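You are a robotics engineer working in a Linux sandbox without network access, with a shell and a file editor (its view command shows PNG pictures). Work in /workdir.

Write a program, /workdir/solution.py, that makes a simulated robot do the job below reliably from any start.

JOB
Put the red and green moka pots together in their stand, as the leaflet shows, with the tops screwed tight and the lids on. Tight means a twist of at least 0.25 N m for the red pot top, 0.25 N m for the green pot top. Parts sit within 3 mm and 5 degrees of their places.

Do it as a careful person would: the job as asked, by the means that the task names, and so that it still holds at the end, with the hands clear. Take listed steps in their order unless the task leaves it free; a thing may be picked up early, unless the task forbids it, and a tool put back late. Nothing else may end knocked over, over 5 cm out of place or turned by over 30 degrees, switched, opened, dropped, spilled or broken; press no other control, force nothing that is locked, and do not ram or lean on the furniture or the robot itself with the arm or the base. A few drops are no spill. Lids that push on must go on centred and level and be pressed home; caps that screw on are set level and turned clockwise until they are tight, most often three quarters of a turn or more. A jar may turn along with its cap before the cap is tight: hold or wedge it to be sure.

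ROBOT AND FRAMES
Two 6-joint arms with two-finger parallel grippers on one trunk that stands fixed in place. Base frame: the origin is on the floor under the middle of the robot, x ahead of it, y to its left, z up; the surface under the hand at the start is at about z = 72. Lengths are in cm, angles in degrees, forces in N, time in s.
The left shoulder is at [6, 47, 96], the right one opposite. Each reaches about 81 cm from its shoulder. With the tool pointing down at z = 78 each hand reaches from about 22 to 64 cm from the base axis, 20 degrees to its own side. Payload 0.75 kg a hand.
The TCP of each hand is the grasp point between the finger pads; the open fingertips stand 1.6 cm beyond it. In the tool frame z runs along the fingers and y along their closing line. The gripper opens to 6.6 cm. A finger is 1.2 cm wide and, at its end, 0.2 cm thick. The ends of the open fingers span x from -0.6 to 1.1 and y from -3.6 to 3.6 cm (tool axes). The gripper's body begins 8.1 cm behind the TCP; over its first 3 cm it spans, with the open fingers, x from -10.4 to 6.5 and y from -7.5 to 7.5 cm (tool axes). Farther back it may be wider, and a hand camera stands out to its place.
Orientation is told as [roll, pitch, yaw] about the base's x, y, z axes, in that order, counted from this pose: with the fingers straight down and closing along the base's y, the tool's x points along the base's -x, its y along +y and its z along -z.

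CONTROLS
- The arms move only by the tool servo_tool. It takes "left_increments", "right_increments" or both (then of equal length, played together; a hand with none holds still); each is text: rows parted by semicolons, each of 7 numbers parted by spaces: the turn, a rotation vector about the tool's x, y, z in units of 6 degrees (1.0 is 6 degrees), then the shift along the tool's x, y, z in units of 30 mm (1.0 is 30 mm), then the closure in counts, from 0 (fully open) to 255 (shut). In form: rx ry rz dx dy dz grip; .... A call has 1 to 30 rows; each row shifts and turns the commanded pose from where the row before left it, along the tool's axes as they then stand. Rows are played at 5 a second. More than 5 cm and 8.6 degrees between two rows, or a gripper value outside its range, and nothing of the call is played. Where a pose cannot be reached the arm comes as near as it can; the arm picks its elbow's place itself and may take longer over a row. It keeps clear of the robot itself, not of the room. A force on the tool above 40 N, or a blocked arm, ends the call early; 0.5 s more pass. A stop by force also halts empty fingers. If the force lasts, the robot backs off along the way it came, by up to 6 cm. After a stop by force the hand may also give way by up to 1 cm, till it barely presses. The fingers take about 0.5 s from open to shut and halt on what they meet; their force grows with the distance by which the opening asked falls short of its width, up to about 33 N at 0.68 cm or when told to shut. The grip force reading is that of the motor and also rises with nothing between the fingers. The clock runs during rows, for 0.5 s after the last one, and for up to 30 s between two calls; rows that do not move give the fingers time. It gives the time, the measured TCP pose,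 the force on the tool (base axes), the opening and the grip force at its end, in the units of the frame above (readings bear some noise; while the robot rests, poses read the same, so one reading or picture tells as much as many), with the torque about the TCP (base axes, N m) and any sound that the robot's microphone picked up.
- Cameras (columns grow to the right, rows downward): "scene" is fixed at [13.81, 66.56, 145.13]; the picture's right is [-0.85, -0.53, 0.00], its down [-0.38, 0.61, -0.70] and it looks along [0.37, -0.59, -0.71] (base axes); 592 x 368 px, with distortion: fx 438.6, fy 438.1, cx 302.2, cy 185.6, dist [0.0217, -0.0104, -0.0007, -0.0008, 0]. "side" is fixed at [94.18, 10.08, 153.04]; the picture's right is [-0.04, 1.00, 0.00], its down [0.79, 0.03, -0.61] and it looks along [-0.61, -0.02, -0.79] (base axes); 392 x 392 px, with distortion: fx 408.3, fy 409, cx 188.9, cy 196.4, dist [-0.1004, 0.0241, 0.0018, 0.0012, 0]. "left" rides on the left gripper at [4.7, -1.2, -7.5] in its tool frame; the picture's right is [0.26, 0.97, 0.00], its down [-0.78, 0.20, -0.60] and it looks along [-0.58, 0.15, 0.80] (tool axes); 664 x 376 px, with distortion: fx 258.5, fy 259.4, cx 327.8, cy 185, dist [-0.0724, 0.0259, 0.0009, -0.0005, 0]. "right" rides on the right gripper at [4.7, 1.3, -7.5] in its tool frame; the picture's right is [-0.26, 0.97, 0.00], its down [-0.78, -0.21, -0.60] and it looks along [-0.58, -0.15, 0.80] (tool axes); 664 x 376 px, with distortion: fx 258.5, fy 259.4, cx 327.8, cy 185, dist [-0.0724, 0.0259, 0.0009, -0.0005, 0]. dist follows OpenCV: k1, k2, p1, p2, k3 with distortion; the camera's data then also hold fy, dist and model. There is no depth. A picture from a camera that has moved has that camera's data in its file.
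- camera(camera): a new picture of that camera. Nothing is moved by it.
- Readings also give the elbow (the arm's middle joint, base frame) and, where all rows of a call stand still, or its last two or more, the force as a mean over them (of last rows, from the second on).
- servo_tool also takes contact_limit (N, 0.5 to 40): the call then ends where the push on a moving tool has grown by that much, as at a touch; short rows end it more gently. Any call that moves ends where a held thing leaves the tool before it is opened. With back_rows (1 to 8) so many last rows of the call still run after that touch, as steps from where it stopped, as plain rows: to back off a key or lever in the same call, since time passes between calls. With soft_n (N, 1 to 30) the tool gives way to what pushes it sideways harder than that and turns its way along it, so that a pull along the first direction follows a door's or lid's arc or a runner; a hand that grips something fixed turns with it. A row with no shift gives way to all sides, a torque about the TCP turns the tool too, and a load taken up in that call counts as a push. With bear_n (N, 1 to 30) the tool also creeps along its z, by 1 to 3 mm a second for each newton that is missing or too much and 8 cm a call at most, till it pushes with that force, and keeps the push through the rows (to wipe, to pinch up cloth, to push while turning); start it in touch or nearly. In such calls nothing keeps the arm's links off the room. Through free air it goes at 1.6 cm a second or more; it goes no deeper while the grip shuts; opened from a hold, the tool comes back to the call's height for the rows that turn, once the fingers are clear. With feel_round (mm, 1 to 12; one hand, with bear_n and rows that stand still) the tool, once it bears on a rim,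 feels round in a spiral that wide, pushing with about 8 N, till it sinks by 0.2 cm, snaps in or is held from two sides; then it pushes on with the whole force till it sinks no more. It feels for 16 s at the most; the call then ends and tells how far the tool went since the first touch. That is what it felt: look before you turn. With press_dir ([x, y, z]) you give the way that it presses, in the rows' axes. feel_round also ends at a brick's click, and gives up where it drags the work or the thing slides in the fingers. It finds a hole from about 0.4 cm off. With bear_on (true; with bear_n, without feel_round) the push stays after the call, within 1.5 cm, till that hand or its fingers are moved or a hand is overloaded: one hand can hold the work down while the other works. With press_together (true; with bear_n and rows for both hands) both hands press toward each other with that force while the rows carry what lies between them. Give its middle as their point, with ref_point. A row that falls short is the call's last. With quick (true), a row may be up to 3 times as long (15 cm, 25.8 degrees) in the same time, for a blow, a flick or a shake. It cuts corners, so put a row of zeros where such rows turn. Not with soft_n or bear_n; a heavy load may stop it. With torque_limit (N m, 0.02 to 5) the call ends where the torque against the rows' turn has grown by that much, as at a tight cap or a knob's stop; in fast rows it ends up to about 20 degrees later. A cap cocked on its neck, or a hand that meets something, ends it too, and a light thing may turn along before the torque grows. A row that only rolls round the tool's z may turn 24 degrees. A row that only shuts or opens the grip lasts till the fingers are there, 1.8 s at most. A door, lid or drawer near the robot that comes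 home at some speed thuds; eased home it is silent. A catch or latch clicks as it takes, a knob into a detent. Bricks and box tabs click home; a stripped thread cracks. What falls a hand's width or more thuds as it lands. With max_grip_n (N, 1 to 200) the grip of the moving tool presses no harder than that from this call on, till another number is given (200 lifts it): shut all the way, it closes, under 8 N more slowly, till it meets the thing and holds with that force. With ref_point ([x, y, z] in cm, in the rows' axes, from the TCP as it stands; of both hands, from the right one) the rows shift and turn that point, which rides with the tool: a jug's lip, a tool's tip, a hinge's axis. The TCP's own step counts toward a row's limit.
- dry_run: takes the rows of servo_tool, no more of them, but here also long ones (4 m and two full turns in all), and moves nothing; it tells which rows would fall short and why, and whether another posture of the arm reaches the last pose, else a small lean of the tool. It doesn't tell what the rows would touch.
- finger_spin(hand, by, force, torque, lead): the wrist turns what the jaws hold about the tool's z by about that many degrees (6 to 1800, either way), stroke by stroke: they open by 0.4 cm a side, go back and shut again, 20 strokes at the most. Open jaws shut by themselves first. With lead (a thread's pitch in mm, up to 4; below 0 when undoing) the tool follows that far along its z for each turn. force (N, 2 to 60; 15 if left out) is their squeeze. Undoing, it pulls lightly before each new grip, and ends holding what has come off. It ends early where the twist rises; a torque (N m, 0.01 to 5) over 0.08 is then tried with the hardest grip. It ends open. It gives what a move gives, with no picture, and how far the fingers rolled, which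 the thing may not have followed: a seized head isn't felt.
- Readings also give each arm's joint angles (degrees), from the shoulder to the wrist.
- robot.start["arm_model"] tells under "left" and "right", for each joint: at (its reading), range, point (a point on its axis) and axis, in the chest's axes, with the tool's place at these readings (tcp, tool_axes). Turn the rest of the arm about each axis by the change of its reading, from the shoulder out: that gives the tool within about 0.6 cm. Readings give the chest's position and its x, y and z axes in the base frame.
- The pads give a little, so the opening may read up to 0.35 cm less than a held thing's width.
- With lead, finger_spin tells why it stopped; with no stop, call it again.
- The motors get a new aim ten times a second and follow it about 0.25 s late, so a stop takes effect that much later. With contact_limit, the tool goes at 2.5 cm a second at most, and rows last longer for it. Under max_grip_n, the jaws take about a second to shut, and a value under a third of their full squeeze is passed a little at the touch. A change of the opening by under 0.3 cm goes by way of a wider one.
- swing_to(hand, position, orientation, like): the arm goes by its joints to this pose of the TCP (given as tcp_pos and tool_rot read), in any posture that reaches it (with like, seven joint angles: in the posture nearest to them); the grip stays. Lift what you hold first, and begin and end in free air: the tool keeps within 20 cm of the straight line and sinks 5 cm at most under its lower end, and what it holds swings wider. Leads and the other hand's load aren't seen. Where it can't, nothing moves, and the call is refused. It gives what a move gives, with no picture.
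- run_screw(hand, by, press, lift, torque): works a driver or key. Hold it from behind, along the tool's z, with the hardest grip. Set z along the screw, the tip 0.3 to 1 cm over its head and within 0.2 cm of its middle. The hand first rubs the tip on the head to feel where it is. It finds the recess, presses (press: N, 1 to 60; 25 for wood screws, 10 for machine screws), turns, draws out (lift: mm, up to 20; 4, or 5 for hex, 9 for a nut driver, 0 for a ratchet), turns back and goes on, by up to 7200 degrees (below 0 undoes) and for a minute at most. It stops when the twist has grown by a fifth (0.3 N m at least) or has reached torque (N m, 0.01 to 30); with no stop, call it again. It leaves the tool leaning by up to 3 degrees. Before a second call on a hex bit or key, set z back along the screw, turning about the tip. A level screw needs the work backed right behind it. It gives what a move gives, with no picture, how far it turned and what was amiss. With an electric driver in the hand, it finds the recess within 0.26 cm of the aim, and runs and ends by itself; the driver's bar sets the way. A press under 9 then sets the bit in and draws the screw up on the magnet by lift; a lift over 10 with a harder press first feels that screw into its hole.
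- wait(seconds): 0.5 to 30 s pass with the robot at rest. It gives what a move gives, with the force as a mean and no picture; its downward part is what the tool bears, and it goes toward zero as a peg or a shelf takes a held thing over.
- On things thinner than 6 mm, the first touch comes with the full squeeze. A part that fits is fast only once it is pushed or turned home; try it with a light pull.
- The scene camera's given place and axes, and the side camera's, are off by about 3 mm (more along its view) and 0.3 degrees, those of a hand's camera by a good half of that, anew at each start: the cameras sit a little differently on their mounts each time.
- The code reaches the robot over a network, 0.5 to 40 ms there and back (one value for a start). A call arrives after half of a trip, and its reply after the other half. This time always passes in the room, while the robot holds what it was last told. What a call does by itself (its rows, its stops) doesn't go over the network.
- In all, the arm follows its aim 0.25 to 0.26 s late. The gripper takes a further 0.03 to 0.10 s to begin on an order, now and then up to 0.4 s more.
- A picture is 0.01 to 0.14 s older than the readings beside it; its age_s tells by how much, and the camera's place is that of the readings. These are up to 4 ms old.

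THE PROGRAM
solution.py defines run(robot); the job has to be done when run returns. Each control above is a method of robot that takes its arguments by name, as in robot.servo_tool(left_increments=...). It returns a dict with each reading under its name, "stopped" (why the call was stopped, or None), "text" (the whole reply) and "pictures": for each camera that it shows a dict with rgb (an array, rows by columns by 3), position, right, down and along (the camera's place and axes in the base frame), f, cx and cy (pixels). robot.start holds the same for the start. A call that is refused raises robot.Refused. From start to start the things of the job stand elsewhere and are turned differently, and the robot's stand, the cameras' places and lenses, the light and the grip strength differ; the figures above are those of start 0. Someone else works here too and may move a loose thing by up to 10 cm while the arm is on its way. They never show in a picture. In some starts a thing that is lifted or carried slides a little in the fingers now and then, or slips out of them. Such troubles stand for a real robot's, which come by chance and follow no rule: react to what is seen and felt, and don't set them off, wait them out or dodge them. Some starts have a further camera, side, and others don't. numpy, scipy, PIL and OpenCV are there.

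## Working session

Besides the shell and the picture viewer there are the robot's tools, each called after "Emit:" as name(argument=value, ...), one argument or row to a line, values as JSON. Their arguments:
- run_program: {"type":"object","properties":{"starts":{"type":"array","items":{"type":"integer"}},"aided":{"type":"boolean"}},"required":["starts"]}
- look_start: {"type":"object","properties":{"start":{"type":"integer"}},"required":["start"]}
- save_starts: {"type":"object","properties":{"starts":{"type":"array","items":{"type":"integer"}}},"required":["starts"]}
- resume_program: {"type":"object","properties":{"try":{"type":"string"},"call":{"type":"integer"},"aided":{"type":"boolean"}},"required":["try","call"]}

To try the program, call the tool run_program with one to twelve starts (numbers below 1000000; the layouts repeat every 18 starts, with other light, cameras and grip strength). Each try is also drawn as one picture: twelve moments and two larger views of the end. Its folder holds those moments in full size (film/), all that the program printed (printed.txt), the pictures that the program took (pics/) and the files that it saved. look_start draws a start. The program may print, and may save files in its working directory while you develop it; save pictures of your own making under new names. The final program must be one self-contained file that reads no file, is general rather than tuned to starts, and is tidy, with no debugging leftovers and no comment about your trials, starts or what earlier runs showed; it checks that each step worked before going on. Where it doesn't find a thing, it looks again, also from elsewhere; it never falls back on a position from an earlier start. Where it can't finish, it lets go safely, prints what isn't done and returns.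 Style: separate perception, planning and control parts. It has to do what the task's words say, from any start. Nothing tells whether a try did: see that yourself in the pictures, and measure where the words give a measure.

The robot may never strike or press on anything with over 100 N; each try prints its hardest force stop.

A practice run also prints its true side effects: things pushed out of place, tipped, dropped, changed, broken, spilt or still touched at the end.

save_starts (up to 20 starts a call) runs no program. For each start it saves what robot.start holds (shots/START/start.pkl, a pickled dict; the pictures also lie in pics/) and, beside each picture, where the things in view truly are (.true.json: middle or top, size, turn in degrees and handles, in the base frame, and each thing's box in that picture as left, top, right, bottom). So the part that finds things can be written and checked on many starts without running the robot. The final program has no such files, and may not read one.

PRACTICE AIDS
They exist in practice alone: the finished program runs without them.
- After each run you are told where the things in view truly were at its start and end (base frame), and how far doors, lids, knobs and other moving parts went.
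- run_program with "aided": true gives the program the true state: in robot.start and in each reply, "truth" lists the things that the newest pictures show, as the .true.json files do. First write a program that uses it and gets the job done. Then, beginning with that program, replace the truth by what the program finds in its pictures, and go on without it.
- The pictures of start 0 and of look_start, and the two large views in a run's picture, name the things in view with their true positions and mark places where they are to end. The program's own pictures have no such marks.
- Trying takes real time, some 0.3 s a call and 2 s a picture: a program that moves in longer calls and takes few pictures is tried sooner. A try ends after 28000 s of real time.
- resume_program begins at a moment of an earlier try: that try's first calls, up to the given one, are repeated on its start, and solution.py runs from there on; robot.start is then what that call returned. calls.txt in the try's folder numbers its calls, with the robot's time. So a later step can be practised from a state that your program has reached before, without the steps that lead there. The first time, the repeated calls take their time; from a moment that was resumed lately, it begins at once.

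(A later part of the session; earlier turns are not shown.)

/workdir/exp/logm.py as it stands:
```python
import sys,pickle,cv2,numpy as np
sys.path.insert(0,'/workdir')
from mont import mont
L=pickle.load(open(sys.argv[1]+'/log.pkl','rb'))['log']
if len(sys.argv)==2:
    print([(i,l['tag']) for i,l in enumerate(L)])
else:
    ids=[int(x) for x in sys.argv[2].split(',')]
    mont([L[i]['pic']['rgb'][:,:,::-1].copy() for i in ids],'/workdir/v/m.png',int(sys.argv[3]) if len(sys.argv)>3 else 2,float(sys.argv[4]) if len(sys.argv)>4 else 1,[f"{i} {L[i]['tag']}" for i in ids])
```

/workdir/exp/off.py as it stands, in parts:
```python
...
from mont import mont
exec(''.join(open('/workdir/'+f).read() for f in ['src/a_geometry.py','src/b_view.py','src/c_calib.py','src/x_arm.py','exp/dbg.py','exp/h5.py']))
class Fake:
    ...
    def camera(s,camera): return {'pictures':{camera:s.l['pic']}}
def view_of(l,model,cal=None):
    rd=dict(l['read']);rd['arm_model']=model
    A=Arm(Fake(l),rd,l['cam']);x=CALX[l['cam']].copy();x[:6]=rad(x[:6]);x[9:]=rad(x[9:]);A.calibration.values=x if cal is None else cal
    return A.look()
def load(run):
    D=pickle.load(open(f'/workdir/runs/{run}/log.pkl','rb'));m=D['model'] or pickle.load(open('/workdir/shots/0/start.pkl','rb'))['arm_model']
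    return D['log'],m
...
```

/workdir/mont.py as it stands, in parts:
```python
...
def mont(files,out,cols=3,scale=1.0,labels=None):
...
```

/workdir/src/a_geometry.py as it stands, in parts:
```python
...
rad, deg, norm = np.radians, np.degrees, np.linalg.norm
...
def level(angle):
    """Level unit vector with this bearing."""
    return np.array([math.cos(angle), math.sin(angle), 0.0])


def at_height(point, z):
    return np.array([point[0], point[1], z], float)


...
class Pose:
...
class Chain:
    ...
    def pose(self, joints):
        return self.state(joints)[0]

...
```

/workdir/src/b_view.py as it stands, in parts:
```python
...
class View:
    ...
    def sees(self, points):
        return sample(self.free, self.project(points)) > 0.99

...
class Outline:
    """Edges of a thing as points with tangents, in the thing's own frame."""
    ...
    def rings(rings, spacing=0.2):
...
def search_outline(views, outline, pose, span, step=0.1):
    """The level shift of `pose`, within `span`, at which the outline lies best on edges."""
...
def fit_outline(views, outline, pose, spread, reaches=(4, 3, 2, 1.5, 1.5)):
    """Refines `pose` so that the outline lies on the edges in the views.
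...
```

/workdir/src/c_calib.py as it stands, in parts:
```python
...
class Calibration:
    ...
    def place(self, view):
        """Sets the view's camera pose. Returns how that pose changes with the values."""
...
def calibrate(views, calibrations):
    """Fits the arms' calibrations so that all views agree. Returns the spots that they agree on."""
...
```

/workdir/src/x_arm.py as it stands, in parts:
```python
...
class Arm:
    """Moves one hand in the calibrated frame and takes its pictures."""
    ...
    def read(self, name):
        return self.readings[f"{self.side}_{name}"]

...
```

Emit:
run_program(
  starts=[0,1,2,3,4,5,6,7,8],
  aided=true,
)

```text
start 0: the program ran to its end; ended at 82 s after 51 calls; force stops 0; side effects: none; picture: runs/018_start0/film.png
truly, at the start (base frame, cm): pot stand middle [44.9, 9.1, 74.4], turned -90.0 degrees; large boiler middle [33.3, 22.7, 76.3], turned -90.0 degrees; large filled funnel middle [57.7, 32.9, 75.9], turned -165.0 degrees; large gasket middle [33.4, 4.5, 73.6], turned -90.0 degrees; large filter plate middle [55.8, 23.1, 74.5], turned -90.0 degrees; red pot lid middle [31.0, 32.5, 74.7], turned -89.0 degrees; small boiler middle [36.0, -4.4, 75.9], turned -176.0 degrees; small filled funnel middle [55.4, -13.8, 75.5], turned 5.0 degrees; small gasket middle [33.3, 13.5, 73.6], turned -90.0 degrees; small filter plate middle [55.9, -4.9, 74.5], turned -90.0 degrees; green pot lid middle [35.3, -14.2, 74.7], turned 121.0 degrees; red pot top middle [45.8, 30.1, 76.9], turned -180.0 degrees; green pot top middle [46.1, -11.9, 76.4], turned -180.0 degrees; moka parts board middle [44.4, 9.1, 73.4], turned -90.0 degrees; walnut divider middle [37.7, -32.5, 73.0], turned -90.0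 degrees; walnut divider middle [55.0, -32.5, 73.0], turned -90.0 degrees
truly, at the end (base frame, cm): pot stand middle [44.9, 9.1, 74.4], turned -90.0 degrees; large boiler middle [33.3, 22.7, 76.3], turned -90.0 degrees; large filled funnel middle [57.7, 32.9, 75.9], turned -165.0 degrees; large gasket middle [33.4, 4.5, 73.6], turned -90.0 degrees; large filter plate middle [55.8, 23.1, 74.5], turned -90.0 degrees; red pot lid middle [31.0, 32.5, 74.7], turned -89.0 degrees; small boiler middle [36.0, -4.4, 75.9], turned -176.0 degrees; small filled funnel middle [55.4, -13.8, 75.5], turned 5.0 degrees; small gasket middle [33.3, 13.5, 73.6], turned -90.0 degrees; small filter plate middle [55.9, -4.9, 74.5], turned -90.0 degrees; green pot lid middle [35.3, -14.2, 74.7], turned 121.0 degrees; red pot top middle [45.8, 30.1, 76.9], turned -180.0 degrees; green pot top middle [46.1, -11.9, 76.4], turned -180.0 degrees; yellow bar cloth middle [35.3, 45.5, 74.1]; walnut divider middle [37.7, -32.5, 73.0], turned -90.0 degrees; red napkin middle [51.1, 44.3, 73.6]

start 1: the program ran to its end; ended at 83 s after 51 calls; force stops 0; side effects: none; picture: runs/018_start1/film.png
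truly, at the start (base frame, cm): pot stand middle [43.9, 7.4, 74.4], turned -89.0 degrees; large boiler middle [32.2, 20.9, 76.3], turned -89.0 degrees; large filled funnel middle [54.5, -15.8, 75.9], turned 42.0 degrees; large gasket middle [29.8, -1.4, 73.6], turned -141.0 degrees; large filter plate middle [54.7, 21.6, 74.5], turned -89.0 degrees; red pot lid middle [32.1, 30.2, 74.7], turned -89.0 degrees; small boiler middle [31.1, 13.6, 75.9], turned 177.0 degrees; small filled funnel middle [54.8, 12.6, 75.5], turned -89.0 degrees; small gasket middle [54.2, 6.1, 73.6], turned 34.0 degrees; small filter plate middle [55.1, -6.4, 74.5], turned -89.0 degrees; green pot lid middle [32.8, -15.8, 74.7], turned -89.0 degrees; red pot top middle [51.7, 32.7, 76.9], turned -6.0 degrees; green pot top middle [42.5, -9.5, 76.4], turned -22.0 degrees; moka parts board middle [43.4, 7.4, 73.4], turned -89.0 degrees; walnut divider middle [37.7, -32.5, 73.0], turned -90.0 degrees; walnut divider middle [55.0, -32.5, 73.0], turned -90.0 degrees
truly, at the end (base frame, cm): pot stand middle [43.9, 7.4, 74.4], turned -89.0 degrees; large boiler middle [32.2, 20.9, 76.3], turned -89.0 degrees; large filled funnel middle [54.5, -15.8, 75.9], turned 42.0 degrees; large gasket middle [29.8, -1.4, 73.6], turned -141.0 degrees; large filter plate middle [54.7, 21.6, 74.5], turned -89.0 degrees; red pot lid middle [32.1, 30.2, 74.7], turned -89.0 degrees; small boiler middle [31.1, 13.6, 75.9], turned 177.0 degrees; small filled funnel middle [54.8, 12.6, 75.5], turned -89.0 degrees; small gasket middle [54.2, 6.1, 73.6], turned 34.0 degrees; small filter plate middle [55.1, -6.4, 74.5], turned -89.0 degrees; green pot lid middle [32.8, -15.8, 74.7], turned -89.0 degrees; red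 pot top middle [51.7, 32.7, 76.9], turned -6.0 degrees; green pot top middle [42.5, -9.5, 76.4], turned -22.0 degrees; yellow bar cloth middle [35.4, 45.4, 74.1]; walnut divider middle [37.7, -32.5, 73.0], turned -90.0 degrees; red napkin middle [51.1, 44.2, 73.6]

start 2: the program ran to its end; ended at 81 s after 51 calls; force stops 0; side effects: none; picture: runs/018_start2/film.png
truly, at the start (base frame, cm): pot stand middle [43.0, -2.2, 74.4], turned 87.0 degrees; large boiler middle [32.6, 12.9, 76.3], turned -91.0 degrees; large filled funnel middle [57.3, -7.9, 75.9], turned 125.0 degrees; large gasket middle [36.6, 21.9, 73.6], turned -100.0 degrees; large filter plate middle [55.1, 13.0, 74.5], turned -91.0 degrees; red pot lid middle [41.7, 14.0, 74.7], turned -177.0 degrees; small boiler middle [31.1, -10.5, 75.9], turned -55.0 degrees; small filled funnel middle [51.7, 0.6, 75.5], turned -69.0 degrees; small gasket middle [30.4, 3.5, 73.6], turned 92.0 degrees; small filter plate middle [54.9, -15.0, 74.5], turned -91.0 degrees; green pot lid middle [30.4, -22.0, 74.7], turned -173.0 degrees; red pot top middle [56.2, 20.6, 76.9], turned 172.0 degrees; green pot top middle [50.5, -24.0, 76.4], turned -17.0 degrees; moka parts board middle [43.5, -0.9, 73.4], turned -91.0 degrees; yellow bar cloth middle [35.4, 35.4, 74.1]; red napkin middle [51.1, 34.2, 73.6]
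truly, at the end (base frame, cm): pot stand middle [43.0, -2.2, 74.4], turned 87.0 degrees; large boiler middle [32.6, 12.9, 76.3], turned -91.0 degrees; large filled funnel middle [57.3, -7.9, 75.9], turned 125.0 degrees; large gasket middle [36.6, 21.9, 73.6], turned -100.0 degrees; large filter plate middle [55.1, 13.0, 74.5], turned -91.0 degrees; red pot lid middle [41.7, 14.0, 74.7], turned -177.0 degrees; small boiler middle [31.1, -10.5, 75.9], turned -55.0 degrees; small filled funnel middle [51.7, 0.6, 75.5], turned -69.0 degrees; small gasket middle [30.4, 3.5, 73.6], turned 92.0 degrees; small filter plate middle [54.9, -15.0, 74.5], turned -91.0 degrees; green pot lid middle [30.4, -22.0, 74.7], turned -173.0 degrees; red pot top middle [56.2, 20.6, 76.9], turned 172.0 degrees; green pot top middle [50.5, -24.0, 76.4], turned -17.0 degrees; walnut divider middle [37.7, -42.5, 73.0], turned -90.0 degrees; yellow bar cloth middle [35.4, 35.4, 74.1]; red napkin middle [51.1, 34.2, 73.6]

start 3: the program ran to its end; ended at 84 s after 51 calls; force stops 0; side effects: none; picture: runs/018_start3/film.png
truly, at the start (base frame, cm): pot stand middle [40.2, 12.5, 74.4], turned -89.0 degrees; large boiler middle [28.4, 26.0, 76.3], turned -89.0 degrees; large filled funnel middle [49.2, 8.0, 75.9], turned 37.0 degrees; large gasket middle [52.1, -8.7, 73.6], turned 132.0 degrees; large filter plate middle [50.9, 26.7, 74.5], turned -89.0 degrees; red pot lid middle [28.2, 35.3, 74.7], turned -89.0 degrees; small boiler middle [27.8, 4.9, 75.9], turned -59.0 degrees; small filled funnel middle [51.1, 17.7, 75.5], turned -89.0 degrees; small gasket middle [27.2, 13.4, 73.6], turned 28.0 degrees; small filter plate middle [51.5, -1.3, 74.5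], turned -89.0 degrees; green pot lid middle [29.2, -10.7, 74.7], turned -89.0 degrees; red pot top middle [39.0, 32.2, 76.9], turned 0.0 degrees; green pot top middle [40.7, -5.9, 76.4], turned -116.0 degrees; walnut divider middle [32.7, -27.5, 73.0], turned -90.0 degrees; moka parts board middle [39.7, 12.5, 73.4], turned -89.0 degrees; walnut divider middle [50.0, -27.5, 73.0], turned -90.0 degrees
truly, at the end (base frame, cm): pot stand middle [40.2, 12.5, 74.4], turned -89.0 degrees; large boiler middle [28.4, 26.0, 76.3], turned -89.0 degrees; large filled funnel middle [49.2, 8.0, 75.9], turned 37.0 degrees; large gasket middle [52.1, -8.7, 73.6], turned 132.0 degrees; large filter plate middle [50.9, 26.7, 74.5], turned -89.0 degrees; red pot lid middle [28.2, 35.3, 74.7], turned -89.0 degrees; small boiler middle [27.8, 4.9, 75.9], turned -59.0 degrees; small filled funnel middle [51.1, 17.7, 75.5], turned -89.0 degrees; small gasket middle [27.2, 13.4, 73.6], turned 28.0 degrees; small filter plate middle [51.5, -1.3, 74.5], turned -89.0 degrees; green pot lid middle [29.2, -10.7, 74.7], turned -89.0 degrees; red pot top middle [39.0, 32.2, 76.9], turned 0.0 degrees; green pot top middle [40.7, -5.9, 76.4], turned -116.0 degrees; yellow bar cloth middle [30.4, 50.4, 74.1]; red napkin middle [46.1, 49.2, 73.6]; walnut divider middle [32.7, -27.5, 73.0], turned -90.0 degrees

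start 4: the program ran to its end; ended at 83 s after 51 calls; force stops 0; side effects: none; picture: runs/018_start4/film.png
truly, at the start (base frame, cm): pot stand middle [40.5, 12.0, 74.4], turned -90.0 degrees; large boiler middle [26.4, 24.0, 76.3], turned 20.0 degrees; large filled funnel middle [51.5, 7.0, 75.9], turned -90.0 degrees; large gasket middle [29.8, 8.5, 73.6], turned -139.0 degrees; large filter plate middle [51.5, 26.0, 74.5], turned -90.0 degrees; red pot lid middle [26.9, 34.2, 74.7], turned 154.0 degrees; small boiler middle [54.6, -8.4, 75.9], turned 177.0 degrees; small filled funnel middle [51.5, 17.0, 75.5], turned -90.0 degrees; small gasket middle [29.0, 16.5, 73.6], turned -90.0 degrees; small filter plate middle [51.5, -2.0, 74.5], turned -90.0 degrees; green pot lid middle [26.0, -9.7, 74.7], turned 115.0 degrees; red pot top middle [40.4, 30.0, 76.9], turned -13.0 degrees; green pot top middle [37.8, -5.5, 76.4], turned -9.0 degrees; walnut divider middle [32.7, -27.5, 73.0], turned -90.0 degrees; moka parts board middle [40.0, 12.0, 73.4], turned -90.0 degrees; walnut divider middle [50.0, -27.5, 73.0], turned -90.0 degrees
truly, at the end (base frame, cm): pot stand middle [40.5, 12.0, 74.4], turned -90.0 degrees; large boiler middle [26.4, 24.0, 76.3], turned 20.0 degrees; large filled funnel middle [51.5, 7.0, 75.9], turned -90.0 degrees; large gasket middle [29.8, 8.5, 73.6], turned -139.0 degrees; large filter plate middle [51.5, 26.0, 74.5], turned -90.0 degrees; red pot lid middle [26.9, 34.2, 74.7], turned 154.0 degrees; small boiler middle [54.6, -8.4, 75.9], turned 177.0 degrees; small filled funnel middle [51.5, 17.0, 75.5], turned -90.0 degrees; small gasket middle [29.0, 16.5, 73.6], turned -90.0 degrees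; small filter plate middle [51.5, -2.0, 74.5], turned -90.0 degrees; green pot lid middle [26.0, -9.7, 74.7], turned 115.0 degrees; red pot top middle [40.4, 30.0, 76.9], turned -13.0 degrees; green pot top middle [37.8, -5.5, 76.4], turned -9.0 degrees; yellow bar cloth middle [30.4, 50.4, 74.1]; walnut divider middle [32.7, -27.5, 73.0], turned -90.0 degrees; red napkin middle [46.1, 49.2, 73.6]

start 5: the program ran to its end; ended at 83 s after 51 calls; force stops 0; side effects: none; picture: runs/018_start5/film.png
truly, at the start (base frame, cm): pot stand middle [45.5, 7.0, 74.4], turned -90.0 degrees; large boiler middle [31.4, 20.1, 76.3], turned 159.0 degrees; large filled funnel middle [55.9, -16.6, 75.9], turned 112.0 degrees; large gasket middle [34.0, 2.5, 73.6], turned -90.0 degrees; large filter plate middle [56.5, 21.0, 74.5], turned -90.0 degrees; red pot lid middle [34.1, 32.3, 74.7], turned 124.0 degrees; small boiler middle [34.0, -6.7, 75.9], turned -90.0 degrees; small filled funnel middle [59.1, 13.6, 75.5], turned 97.0 degrees; small gasket middle [36.1, 9.9, 73.6], turned 104.0 degrees; small filter plate middle [56.5, -7.0, 74.5], turned -90.0 degrees; green pot lid middle [34.0, -16.0, 74.7], turned -90.0 degrees; red pot top middle [51.9, 30.2, 76.9], turned -45.0 degrees; green pot top middle [45.0, -11.7, 76.4], turned 77.0 degrees; walnut divider middle [37.7, -32.5, 73.0], turned -90.0 degrees; walnut divider middle [55.0, -32.5, 73.0], turned -90.0 degrees; moka parts board middle [45.0, 7.0, 73.4], turned -90.0 degrees
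truly, at the end (base frame, cm): pot stand middle [45.5, 7.0, 74.4], turned -90.0 degrees; large boiler middle [31.4, 20.1, 76.3], turned 159.0 degrees; large filled funnel middle [55.9, -16.6, 75.9], turned 112.0 degrees; large gasket middle [34.0, 2.5, 73.6], turned -90.0 degrees; large filter plate middle [56.5, 21.0, 74.5], turned -90.0 degrees; red pot lid middle [34.1, 32.3, 74.7], turned 124.0 degrees; small boiler middle [34.0, -6.7, 75.9], turned -90.0 degrees; small filled funnel middle [59.1, 13.6, 75.5], turned 97.0 degrees; small gasket middle [36.1, 9.9, 73.6], turned 104.0 degrees; small filter plate middle [56.5, -7.0, 74.5], turned -90.0 degrees; green pot lid middle [34.0, -16.0, 74.7], turned -90.0 degrees; red pot top middle [51.9, 30.2, 76.9], turned -45.0 degrees; green pot top middle [45.0, -11.7, 76.4], turned 77.0 degrees; yellow bar cloth middle [35.4, 45.4, 74.1]; walnut divider middle [37.7, -32.5, 73.0], turned -90.0 degrees; red napkin middle [51.1, 44.2, 73.6]

start 6: the program ran to its end; ended at 82 s after 51 calls; force stops 0; side effects: none; picture: runs/018_start6/film.png
truly, at the start (base frame, cm): pot stand middle [43.2, 7.6, 74.4], turned -90.0 degrees; large boiler middle [31.7, 21.3, 76.3], turned -90.0 degrees; large filled funnel middle [45.8, -8.6, 75.9], turned 170.0 degrees; large gasket middle [28.3, 5.4, 73.6], turned 91.0 degrees; large filter plate middle [54.2, 21.6, 74.5], turned -90.0 degrees; red pot lid middle [29.9, 34.2, 74.7], turned 90.0 degrees; small boiler middle [28.0, -6.3, 75.9], turned -180.0 degrees; small filled funnel middle [57.6, 11.9, 75.5], turned -110.0 degrees; small gasket middle [53.6, 32.9, 73.6], turned 151.0 degrees; small filter plate middle [54.2, -6.4, 74.5],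 turned -90.0 degrees; green pot lid middle [56.2, -13.4, 74.7], turned 37.0 degrees; red pot top middle [44.3, 28.6, 76.9], turned 180.0 degrees; green pot top middle [45.9, -16.9, 76.4], turned 179.0 degrees; moka parts board middle [42.7, 7.6, 73.4], turned -90.0 degrees; walnut divider middle [37.7, -32.5, 73.0], turned -90.0 degrees; yellow bar cloth middle [35.4, 45.4, 74.1]
truly, at the end (base frame, cm): pot stand middle [43.2, 7.6, 74.4], turned -90.0 degrees; large boiler middle [31.7, 21.3, 76.3], turned -90.0 degrees; large filled funnel middle [45.8, -8.6, 75.9], turned 170.0 degrees; large gasket middle [28.3, 5.4, 73.6], turned 91.0 degrees; large filter plate middle [54.2, 21.6, 74.5], turned -90.0 degrees; red pot lid middle [29.9, 34.2, 74.7], turned 90.0 degrees; small boiler middle [28.0, -6.3, 75.9], turned -180.0 degrees; small filled funnel middle [57.6, 11.9, 75.5], turned -110.0 degrees; small gasket middle [53.6, 32.9, 73.6], turned 151.0 degrees; small filter plate middle [54.2, -6.4, 74.5], turned -90.0 degrees; green pot lid middle [56.2, -13.4, 74.7], turned 37.0 degrees; red pot top middle [44.3, 28.6, 76.9], turned 180.0 degrees; green pot top middle [45.9, -16.9, 76.4], turned 179.0 degrees; yellow bar cloth middle [35.4, 45.4, 74.1]; walnut divider middle [37.7, -32.5, 73.0], turned -90.0 degrees; red napkin middle [51.1, 44.2, 73.6]

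start 7: the program ran to its end; ended at 82 s after 51 calls; force stops 0; side effects: none; picture: runs/018_start7/film.png
truly, at the start (base frame, cm): pot stand middle [44.9, 7.1, 74.4], turned -90.0 degrees; large boiler middle [34.4, 17.2, 76.3], turned 174.0 degrees; large filled funnel middle [53.9, 8.4, 75.9], turned 114.0 degrees; large gasket middle [33.0, 7.9, 73.6], turned 109.0 degrees; large filter plate middle [55.9, 21.1, 74.5], turned -90.0 degrees; red pot lid middle [38.4, 28.6, 74.7], turned 139.0 degrees; small boiler middle [41.4, -9.2, 75.9], turned -177.0 degrees; small filled funnel middle [47.3, 21.7, 75.5], turned 16.0 degrees; small gasket middle [46.7, 30.7, 73.6], turned -179.0 degrees; small filter plate middle [55.9, -6.9, 74.5], turned -90.0 degrees; green pot lid middle [30.9, -12.4, 74.7], turned -108.0 degrees; red pot top middle [56.1, 30.0, 76.9], turned 108.0 degrees; green pot top middle [56.4, -15.4, 76.4], turned -71.0 degrees; moka parts board middle [44.4, 7.1, 73.4], turned -90.0 degrees; walnut divider middle [37.7, -32.5, 73.0], turned -90.0 degrees; walnut divider middle [55.0, -32.5, 73.0], turned -90.0 degrees
truly, at the end (base frame, cm): pot stand middle [44.9, 7.1, 74.4], turned -90.0 degrees; large boiler middle [34.4, 17.2, 76.3], turned 174.0 degrees; large filled funnel middle [53.9, 8.4, 75.9], turned 114.0 degrees; large gasket middle [33.0, 7.9, 73.6], turned 109.0 degrees; large filter plate middle [55.9, 21.1, 74.5], turned -90.0 degrees; red pot lid middle [38.4, 28.6, 74.7], turned 139.0 degrees; small boiler middle [41.4, -9.2, 75.9], turned -177.0 degrees; small filled funnel middle [47.3, 21.7, 75.5], turned 16.0 degrees; small gasket middle [46.7, 30.7, 73.6], turned -179.0 degrees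; small filter plate middle [55.9, -6.9, 74.5], turned -90.0 degrees; green pot lid middle [30.9, -12.4, 74.7], turned -108.0 degrees; red pot top middle [56.1, 30.0, 76.9], turned 108.0 degrees; green pot top middle [56.4, -15.4, 76.4], turned -71.0 degrees; yellow bar cloth middle [35.3, 45.5, 74.1]; walnut divider middle [37.7, -32.5, 73.0], turned -90.0 degrees; red napkin middle [51.1, 44.3, 73.6]

start 8: the program ran to its end; ended at 83 s after 51 calls; force stops 0; side effects: none; picture: runs/018_start8/film.png
truly, at the start (base frame, cm): pot stand middle [46.1, 8.0, 74.4], turned -90.0 degrees; large boiler middle [36.1, 19.9, 76.3], turned -71.0 degrees; large filled funnel middle [57.2, 3.1, 75.9], turned -90.0 degrees; large gasket middle [34.7, 3.5, 73.6], turned -90.0 degrees; large filter plate middle [57.1, 22.1, 74.5], turned -90.0 degrees; red pot lid middle [34.8, 28.5, 74.7], turned 3.0 degrees; small boiler middle [31.1, -3.2, 75.9], turned -177.0 degrees; small filled funnel middle [55.1, 10.3, 75.5], turned 139.0 degrees; small gasket middle [36.6, -13.7, 73.6], turned 104.0 degrees; small filter plate middle [57.2, -5.9, 74.5], turned -90.0 degrees; green pot lid middle [58.7, -13.0, 74.7], turned -25.0 degrees; red pot top middle [45.2, 30.9, 76.9], turned 37.0 degrees; green pot top middle [47.3, -13.0, 76.4], turned -180.0 degrees; walnut divider middle [37.7, -32.5, 73.0], turned -90.0 degrees; walnut divider middle [55.0, -32.5, 73.0], turned -90.0 degrees; moka parts board middle [45.6, 8.0, 73.4], turned -90.0 degrees
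truly, at the end (base frame, cm): pot stand middle [46.1, 8.0, 74.4], turned -90.0 degrees; large boiler middle [36.1, 19.9, 76.3], turned -71.0 degrees; large filled funnel middle [57.2, 3.1, 75.9], turned -90.0 degrees; large gasket middle [34.7, 3.5, 73.6], turned -90.0 degrees; large filter plate middle [57.1, 22.1, 74.5], turned -90.0 degrees; red pot lid middle [34.8, 28.5, 74.7], turned 3.0 degrees; small boiler middle [31.1, -3.2, 75.9], turned -177.0 degrees; small filled funnel middle [55.1, 10.3, 75.5], turned 139.0 degrees; small gasket middle [36.6, -13.7, 73.6], turned 104.0 degrees; small filter plate middle [57.2, -5.9, 74.5], turned -90.0 degrees; green pot lid middle [58.7, -13.0, 74.7], turned -25.0 degrees; red pot top middle [45.2, 30.9, 76.9], turned 37.0 degrees; green pot top middle [47.3, -13.0, 76.4], turned -180.0 degrees; yellow bar cloth middle [35.3, 45.5, 74.1]; walnut divider middle [37.7, -32.5, 73.0], turned -90.0 degrees; red napkin middle [51.1, 44.3, 73.6]
```

```bash
cd /workdir; export OMP_NUM_THREADS=1 OPENBLAS_NUM_THREADS=1; cat > exp/cal.py <<'E'
from off import *
import time,os
def survey(run,n=None,use=None):
    log,m=load(run);cals={};views=[]
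    for l in log[:n]:
        v=view_of(l,m,np.zeros(12));views.append(v)
        if l['cam'] not in cals:
            rd=dict(l['read']);rd['arm_model']=m;cals[l['cam']]=Arm(None,rd,l['cam']).calibration
    f=f'/workdir/runs/{run}/cal.pkl'
    if use is None and os.path.exists(f):
        vals,pts=pickle.load(open(f,'rb'))
        for s in cals: cals[s].values=vals[s]
        for v in views: cals[v.side].place(v)
    else:
        if use is not None: views=[views[i] for i in use]
        pts=calibrate(views,cals)
        if use is None: pickle.dump(({s:c.values for s,c in cals.items()},pts),open(f,'wb'))
    return views,cals,pts,log[-1]['truth']
def nice(c): x=c.values.copy();x[:6]=deg(x[:6]);x[9:]=deg(x[9:]);return x
if __name__=='__main__':
  for run in sys.argv[1:]:
    t=time.time();views,cals,pts,T=survey(run);print(run,'%.1fs'%(time.time()-t),len(pts))
    for s in cals: print('  ',s,nice(cals[s]))
    z=pts[:,2];tab=pts[abs(z-72)<.5]
    for k in range(4):
        c=np.linalg.lstsq(np.c_[tab[:,:2]-[45,10],np.ones(len(tab))],tab[:,2],rcond=None)[0];tab=pts[abs(z-np.c_[pts[:,:2]-[45,10],np.ones(len(pts))]@c)<.25]
    print('   table slope deg',deg(c[:2]),'z %.2f'%c[2],len(tab))
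E
python3 exp/cal.py 018_start{0,1,2,3} > /tmp/a.txt & python3 exp/cal.py 018_start{4,5,6,7,8} > /tmp/b.txt; wait; cat /tmp/a.txt /tmp/b.txt; python3 exp/logm.py runs/018_start0
```

```text
018_start0 5.8s 326
   left [ 0.29  0.26 -0.17 -1.72  1.46  1.6   0.1   0.01  0.1   0.11 -0.23 -0.01]
   right [ 0.73  0.13 -0.06 -1.18 -0.4   0.9  -0.11  0.16  0.06  0.12 -0.01 -0.01]
   table slope deg [ 0.19 -0.38] z 72.26 57
018_start1 4.8s 188
   left [-0.63 -0.25  0.3   0.5   0.14  1.31  0.11 -0.   -0.23  0.05 -0.09 -0.01]
   right [-0.02 -0.25  0.05  1.26 -1.57  4.55 -0.19  0.09  0.05 -0.07  0.04  0.  ]
   table slope deg [ 0.16 -0.41] z 72.42 29
018_start2 5.9s 277
   left [ 0.95  0.52 -0.02 -3.73 -2.03 -4.1   0.14 -0.1  -0.02 -0.32 -0.18  0.02]
   right [ 0.    0.29 -0.09  0.82 -2.9   0.6  -0.29 -0.13  0.2  -0.01  0.01  0.01]
   table slope deg [-0.59 -0.36] z 72.13 34
018_start3 6.0s 283
   left [ 1.22 -0.36  0.06 -4.73  0.22  2.48 -0.03 -0.05 -0.17 -0.01  0.   -0.  ]
   right [ 0.55 -0.4  -0.1  -0.06 -1.56  0.63 -0.08  0.01  0.01  0.06 -0.06 -0.  ]
   table slope deg [ 0.43 -0.68] z 72.92 19
018_start4 5.6s 228
   left [-1.71  0.25 -0.32  3.46  1.86 -1.01 -0.23  0.02  0.18 -0.01 -0.12  0.01]
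   right [ 1.16  0.24 -0.04 -1.81 -1.   -1.05 -0.12 -0.05  0.14  0.11 -0.15 -0.  ]
   table slope deg [ 0.11 -0.07] z 72.46 42
018_start5 4.8s 208
   left [ 0.15  0.52 -0.41 -0.85  2.08 -2.96  0.14  0.18 -0.36  0.05  0.   -0.01]
   right [ 1.13  0.36  0.07 -2.31  0.08 -0.78 -0.25 -0.02 -0.   -0.11 -0.16 -0.01]
   table slope deg [-0.54 -0.12] z 72.34 50
018_start6 5.5s 281
   left [-0.28  0.16 -0.17  2.04 -1.2  -5.1   0.13 -0.02 -0.22 -0.04 -0.04  0.02]
   right [-0.98 -0.11 -0.16  0.57  2.08  0.35 -0.05  0.21 -0.1   0.12  0.11 -0.02]
   table slope deg [ 0.37 -0.09] z 72.28 22
018_start7 5.6s 290
   left [ 0.25  0.11  0.13 -1.35  1.7  -1.62  0.04 -0.03  0.27  0.06  0.04  0.01]
   right [ 0.35 -0.05 -0.11 -0.42  1.04 -0.77 -0.09  0.04 -0.18 -0.04 -0.26 -0.01]
   table slope deg [-0.1  -0.37] z 72.33 42
018_start8 4.5s 240
   left [ 1.3  -0.15 -0.05 -3.4  -0.88  2.51 -0.24  0.19  0.22 -0.18  0.06 -0.02]
   right [-0.86 -0.25 -0.21  2.08  0.92  0.76 -0.3  -0.15  0.16  0.07 -0.04  0.01]
   table slope deg [ 0.36 -0.44] z 72.43 38
[(0, ''), (1, ''), (2, ''), (3, ''), (4, ''), (5, ''), (6, ''), (7, ''), (8, ''), (9, ''), (10, ''), (11, ''), (12, ''), (13, ''), (14, ''), (15, ''), (16, ''), (17, ''), (18, ''), (19, ''), (20, ''), (21, ''), (22, ''), (23, '')]
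```

View /workdir/v/m.png

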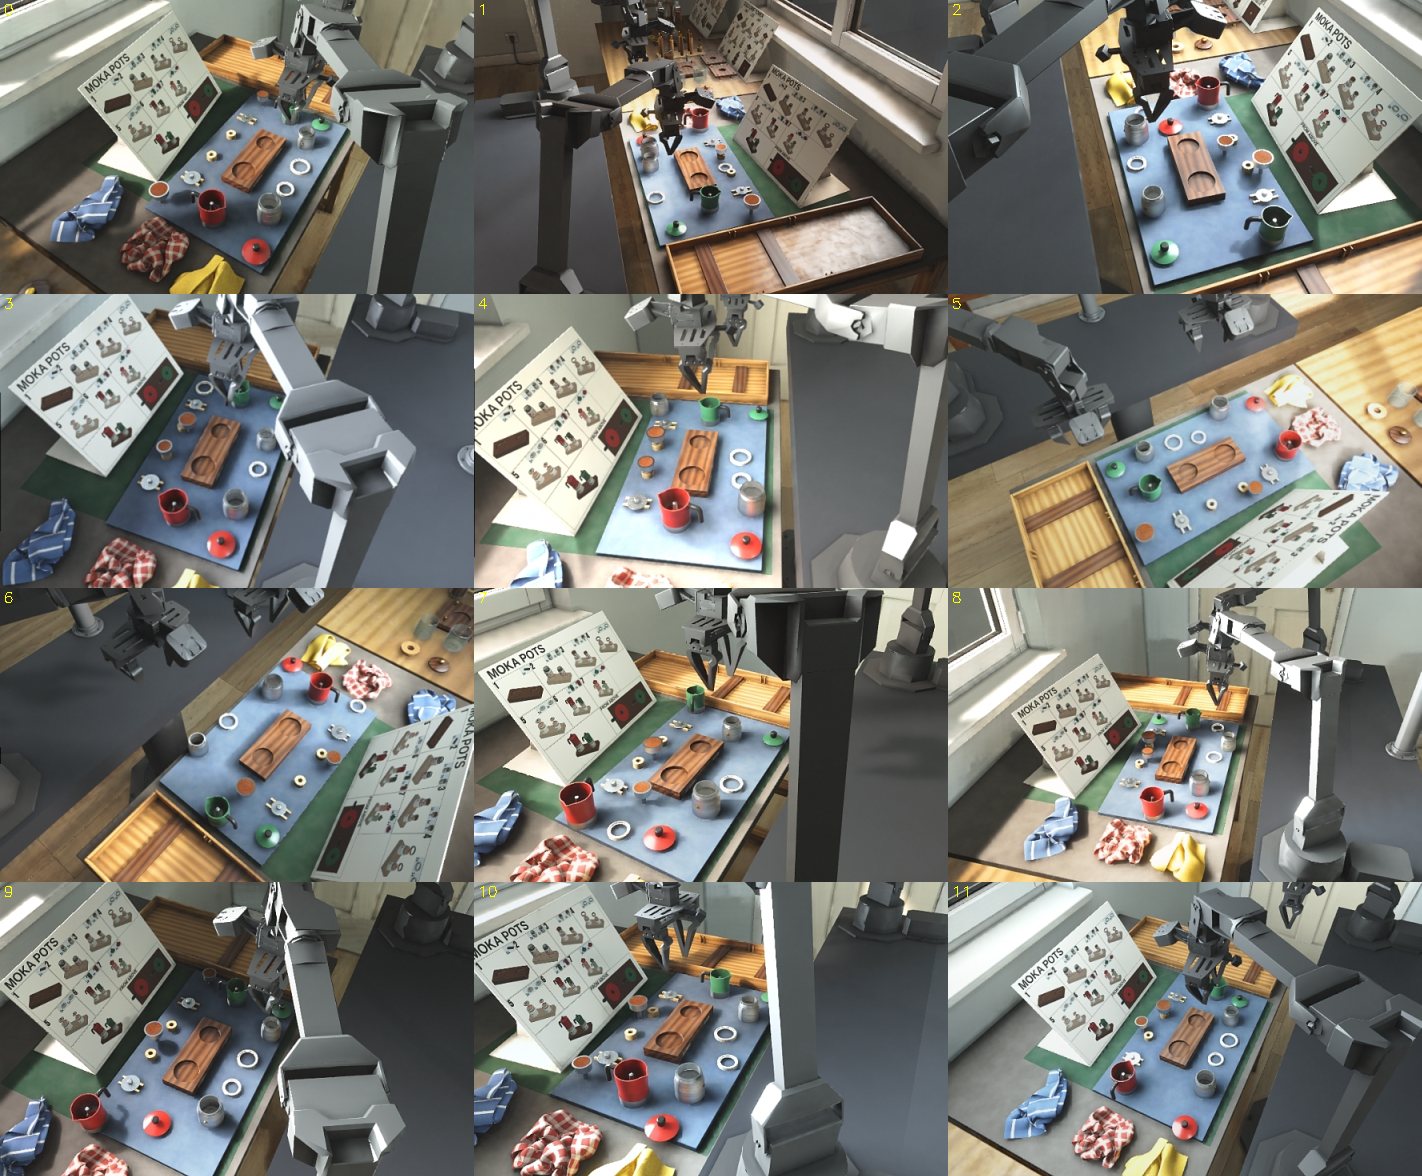

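```bash
cd /workdir; export OMP_NUM_THREADS=1 OPENBLAS_NUM_THREADS=1; cat exp/logm.py mont.py; python3 - <<'E'
import pickle,sys
sys.path.insert(0,'/workdir')
from mont import mont
D=pickle.load(open('runs/018_start3/log.pkl','rb'))
mont([l['pic']['rgb'][:,:,::-1] for l in D['log']],'v/m.png',4,.55,[str(i) for i in range(24)])
E
```

```text
import sys,pickle,cv2,numpy as np
sys.path.insert(0,'/workdir')
from mont import mont
L=pickle.load(open(sys.argv[1]+'/log.pkl','rb'))['log']
if len(sys.argv)==2:
    print([(i,l['tag']) for i,l in enumerate(L)])
else:
    ids=[int(x) for x in sys.argv[2].split(',')]
    mont([L[i]['pic']['rgb'][:,:,::-1].copy() for i in ids],'/workdir/v/m.png',int(sys.argv[3]) if len(sys.argv)>3 else 2,float(sys.argv[4]) if len(sys.argv)>4 else 1,[f"{i} {L[i]['tag']}" for i in ids])
import cv2,numpy as np,sys
def mont(files,out,cols=3,scale=1.0,labels=None):
    ims=[cv2.imread(f) if isinstance(f,str) else f for f in files]
    ims=[cv2.resize(i,None,fx=scale,fy=scale,interpolation=cv2.INTER_CUBIC if scale>1 else cv2.INTER_AREA) if scale!=1 else i.copy() for i in ims]
    h=max(i.shape[0] for i in ims);w=max(i.shape[1] for i in ims)
    rows=(len(ims)+cols-1)//cols
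    M=np.zeros((rows*h,cols*w,3),np.uint8)
    for k,i in enumerate(ims):
        if labels: cv2.putText(i,str(labels[k]),(3,14),0,0.5,(0,255,255),1)
        M[k//cols*h:k//cols*h+i.shape[0],k%cols*w:k%cols*w+i.shape[1]]=i
    cv2.imwrite(out,M)
```

View /workdir/v/m.png

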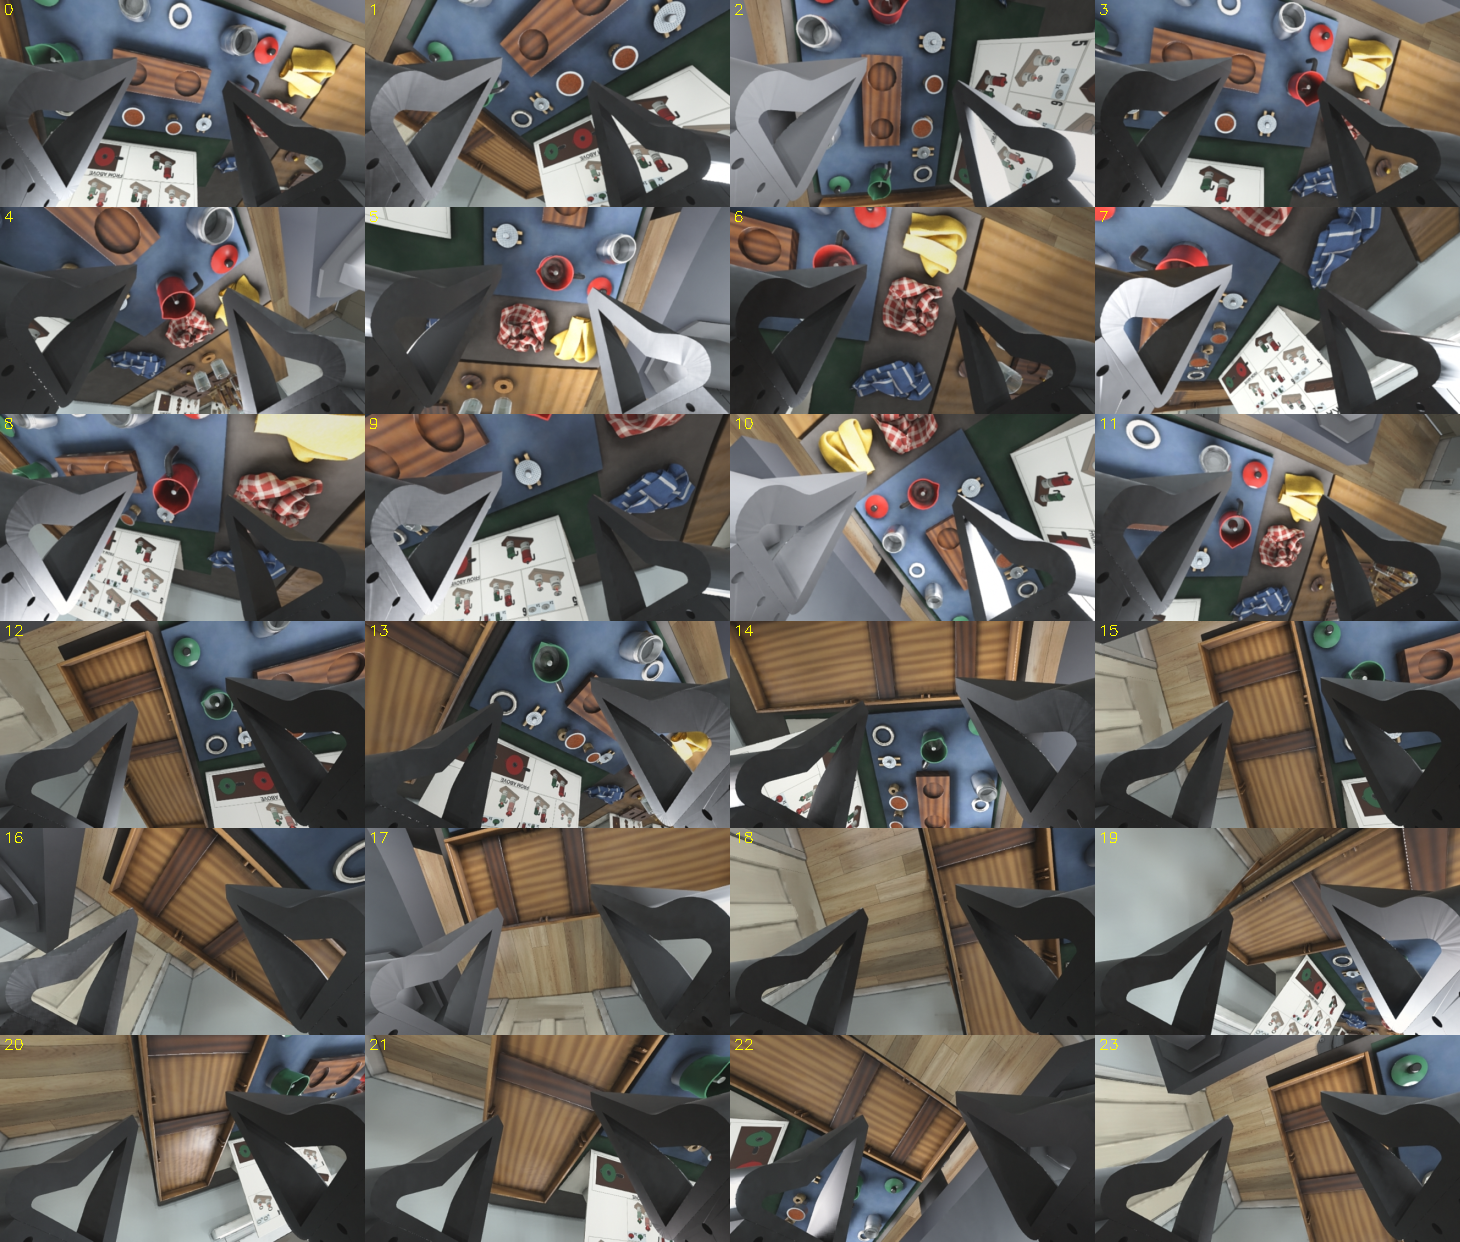

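```bash
cd /workdir; export OMP_NUM_THREADS=1 OPENBLAS_NUM_THREADS=1; cat > src/a2_things.py <<'E'
# ======================================================================================
# The things of the job
# ======================================================================================

SIZES = ("large", "small")
KINDS = ("boiler", "funnel", "gasket", "plate", "top", "lid")


@dataclass(frozen=True)
class Shape:
    """A round part. Heights count from its foot."""
    kind: str
    size: str
    radius: float
    height: float
    rings: tuple        # (radius, height) of the edges that show from above
    seat: float         # height of its foot over the board when it is in its place
    held_width: float   # where the fingers hold it
    hold_height: float  # of the TCP
    squeeze: float      # N

    def __str__(self):
        return f"{self.size} {self.kind}"


def pot_shapes(size):
    thinner, lower = (0.0, 0.0) if size == "large" else (0.4, 0.8)
    top_height = 7.4 if size == "large" else 6.4
    neck, rim = 2.4 - thinner, 7.7 - lower
    return [
        Shape("boiler", size, neck + 0.6, 6.2 - lower, ((neck, 6.2 - lower), (neck - 0.23, 6.2 - lower)),
              1.5, 2 * neck + 1.2, 5.0 - lower, 20),
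        Shape("funnel", size, neck, 5.3 - lower, ((neck, 5.25 - lower), (neck - 0.38, 5.25 - lower)),
              2.5, 2 * neck, 6.4 - lower, 12),
        Shape("gasket", size, neck + 0.25, 0.8, ((neck + 0.25, 0.8), (neck - 0.45, 0.55)),
              rim - 0.3, 2 * neck + 0.5, 1.8, 12),
        Shape("plate", size, neck - 0.15, 1.2, ((neck - 0.15, 0.15),),
              rim + 0.3, 1.1, 2.0, 12),
        Shape("top", size, neck + 0.7, top_height,
              ((neck + 0.7, top_height), (neck + 0.47, top_height), (0.42, top_height - 1.2)),
              rim - 1.35, 2 * neck + 1.4, top_height - 0.8, 30),
        Shape("lid", size, neck + 0.7, 3.1, ((neck + 0.7, 0.8), (0.57, 3.1)),
              rim - 2.0 + top_height, 1.5, 3.4, 20)]


SHAPES = {(shape.kind, size): shape for size in SIZES for shape in pot_shapes(size)}
BOARD_SIZE, STAND_SIZE = (54.0, 33.0), (21.0, 8.4, 2.4)
POCKETS = {"large": (-6.0, 3.07), "small": (6.0, 2.67)}  # place along the stand, radius
RAIL_HEIGHT = 0.7


E
cat > build.sh <<'E'
#!/bin/bash
cd /workdir
CORE=$(ls src/*.py | sort -V | tr '\n' ' ')
case "$1" in
 core) cat $(cat src/ORDER) exp/dbg.py "${@:2}" > solution.py;;
 final) cat $(cat src/ORDER) > solution.py;;
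esac
python3 -c "import ast;ast.parse(open('solution.py').read())"
E
echo src/a_geometry.py src/a2_things.py src/b_view.py src/c_calib.py src/x_arm.py > src/ORDER
python3 - <<'E'
p='/workdir/exp/off.py';s=open(p).read()
s=s.replace("for f in ['src/a_geometry.py','src/b_view.py','src/c_calib.py','src/x_arm.py','exp/dbg.py','exp/h5.py']","for f in open('/workdir/src/ORDER').read().split()+['exp/dbg.py']")
s+='''
NAMES={('boiler','large'):'large boiler',('boiler','small'):'small boiler',('funnel','large'):'large filled funnel',('funnel','small'):'small filled funnel',('gasket','large'):'large gasket',('gasket','small'):'small gasket',('plate','large'):'large filter plate',('plate','small'):'small filter plate',('top','large'):'red pot top',('top','small'):'green pot top',('lid','large'):'red pot lid',('lid','small'):'green pot lid'}
def foot(T,key):
    t=T[NAMES[key]];c=at_height(t['centre'],t['foot_top_z'][0])
    return c+1.6*level(rad(t['yaw'])) if key[0]=='top' else c
'''
open(p,'w').write(s)
E
cat > exp/ev.py <<'E'
from cal import *
for run in sys.argv[1:]:
    views,cals,pts,T=survey(run);print(run)
    for side in('left','right',None):
        vs=[v for v in views if side in(None,v.side)];E=[]
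        for key,sh in SHAPES.items():
            o=Outline.rings(sh.rings);p=foot(T,key)
            use=[v for v in vs if v.sees(p+o.points).mean()>.6 and norm(v.camera.point-p)<45]
            if len(use)<2: continue
            P=search_outline(use,o,Pose(p,np.eye(3)),.8);f=fit_outline(use,o,P,[1,1,1,.005,.005,1e-3])
            E.append(np.r_[p,f.pose.point-p,f.support,len(use)])
            if side is None and len(sys.argv)==2: print('    ',sh,E[-1])
        E=np.array(E)
        if len(E)<4: continue
        M=np.c_[E[:,:2]-[45,10],np.ones(len(E))];c=np.linalg.lstsq(M,E[:,3:6],rcond=None)[0]
        print('  ',side,len(E),'mean',c[2],'tilt deg',deg(c[:2,2]),'scale%',100*np.diag(c)[:2],'res',(E[:,3:6]-M@c).std(0),'sup %.2f'%E[:,6].mean())
E
python3 exp/ev.py 018_start3; python3 exp/ev.py 018_start{0,1,2,4,5}
```

```text
018_start3
   left 8 mean [0.17 0.45 0.46] tilt deg [ 0.88 -0.28] scale% [ 0.13 -0.05] res [0.02 0.05 0.07] sup 0.83
   right 5 mean [0.11 0.14 0.62] tilt deg [0.26 1.1 ] scale% [ 0.7  -1.15] res [0.   0.01 0.  ] sup 0.92
     large boiler [28.4  26.   73.2   0.08  0.31  0.24  0.67  7.  ]
     large funnel [49.2   8.   73.2   0.24  0.38  0.42  0.91  5.  ]
     large gasket [52.1  -8.7  73.2   0.39  0.38  0.39  0.92  4.  ]
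     large plate [50.9  26.7  73.9   0.16  0.49  0.4   0.87  9.  ]
     large top [40.6  32.2  73.2   0.06  0.44  0.34  0.84  6.  ]
     large lid [28.2  35.3  73.2   0.08  0.3   0.06  0.86  5.  ]
     small funnel [51.1  17.7  73.2   0.16  0.48  0.45  0.87  6.  ]
     small gasket [27.2  13.4  73.2   0.14  0.31  0.14  0.73  3.  ]
     small plate [51.5  -1.3  73.9   0.35  0.39  0.38  0.95  4.  ]
     small top [40.   -7.34 73.2   0.32  0.28  0.3   0.73  5.  ]
     small lid [ 29.2  -10.7   73.2    0.31   0.18   0.18   0.88   4.  ]
   None 11 mean [0.23 0.38 0.35] tilt deg [0.65 0.01] scale% [0.28 0.34] res [0.03 0.02 0.04] sup 0.84
018_start0
   left 9 mean [-0.22  0.26  0.02] tilt deg [-0.31  0.13] scale% [0.13 0.05] res [0.04 0.05 0.08] sup 0.80
   right 6 mean [-0.17  0.37 -0.08] tilt deg [ 0.24 -0.01] scale% [0.4  0.41] res [0.03 0.02 0.06] sup 0.82
   None 12 mean [-0.25  0.27  0.02] tilt deg [0.11 0.12] scale% [-0.03  0.  ] res [0.02 0.02 0.05] sup 0.81
018_start1
   left 7 mean [0.12 0.26 0.09] tilt deg [ 0.15 -0.02] scale% [0.04 0.15] res [0.03 0.02 0.05] sup 0.74
   right 5 mean [ 0.16  0.32 -0.01] tilt deg [ 0.18 -0.24] scale% [0.17 0.17] res [0.04 0.01 0.03] sup 0.89
   None 12 mean [0.12 0.27 0.09] tilt deg [ 0.18 -0.03] scale% [0.1  0.04] res [0.04 0.03 0.04] sup 0.80
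018_start2
   left 7 mean [ 0.8   0.39 -0.2 ] tilt deg [-0.07 -0.28] scale% [-0.17 -0.46] res [0.02 0.01 0.04] sup 0.77
   right 6 mean [ 0.83  0.33 -0.27] tilt deg [-0.19 -0.16] scale% [-0.14  0.03] res [0.01 0.02 0.02] sup 0.82
   None 12 mean [ 0.82  0.35 -0.25] tilt deg [-0.19 -0.07] scale% [0.03 0.1 ] res [0.03 0.02 0.04] sup 0.78
018_start4
   left 9 mean [-0.06  0.2  -0.11] tilt deg [0.15 0.29] scale% [0.06 0.08] res [0.02 0.02 0.03] sup 0.83
   right 5 mean [-0.13  0.1  -0.  ] tilt deg [0.09 0.43] scale% [-0.16 -0.47] res [0.04 0.05 0.07] sup 0.94
   None 12 mean [-0.12  0.2  -0.07] tilt deg [0.15 0.13] scale% [-0.07 -0.05] res [0.05 0.03 0.06] sup 0.81
018_start5
   left 8 mean [-0.4   0.25 -0.15] tilt deg [-0.1   0.33] scale% [-0.14 -0.23] res [0.02 0.02 0.04] sup 0.81
   right 5 mean [-0.44  0.19  0.1 ] tilt deg [-0.14  0.62] scale% [ 0.31 -0.08] res [0.03 0.03 0.02] sup 0.82
   None 12 mean [-0.4   0.23 -0.13] tilt deg [-0.15  0.23] scale% [ 0.   -0.07] res [0.03 0.03 0.04] sup 0.76
```

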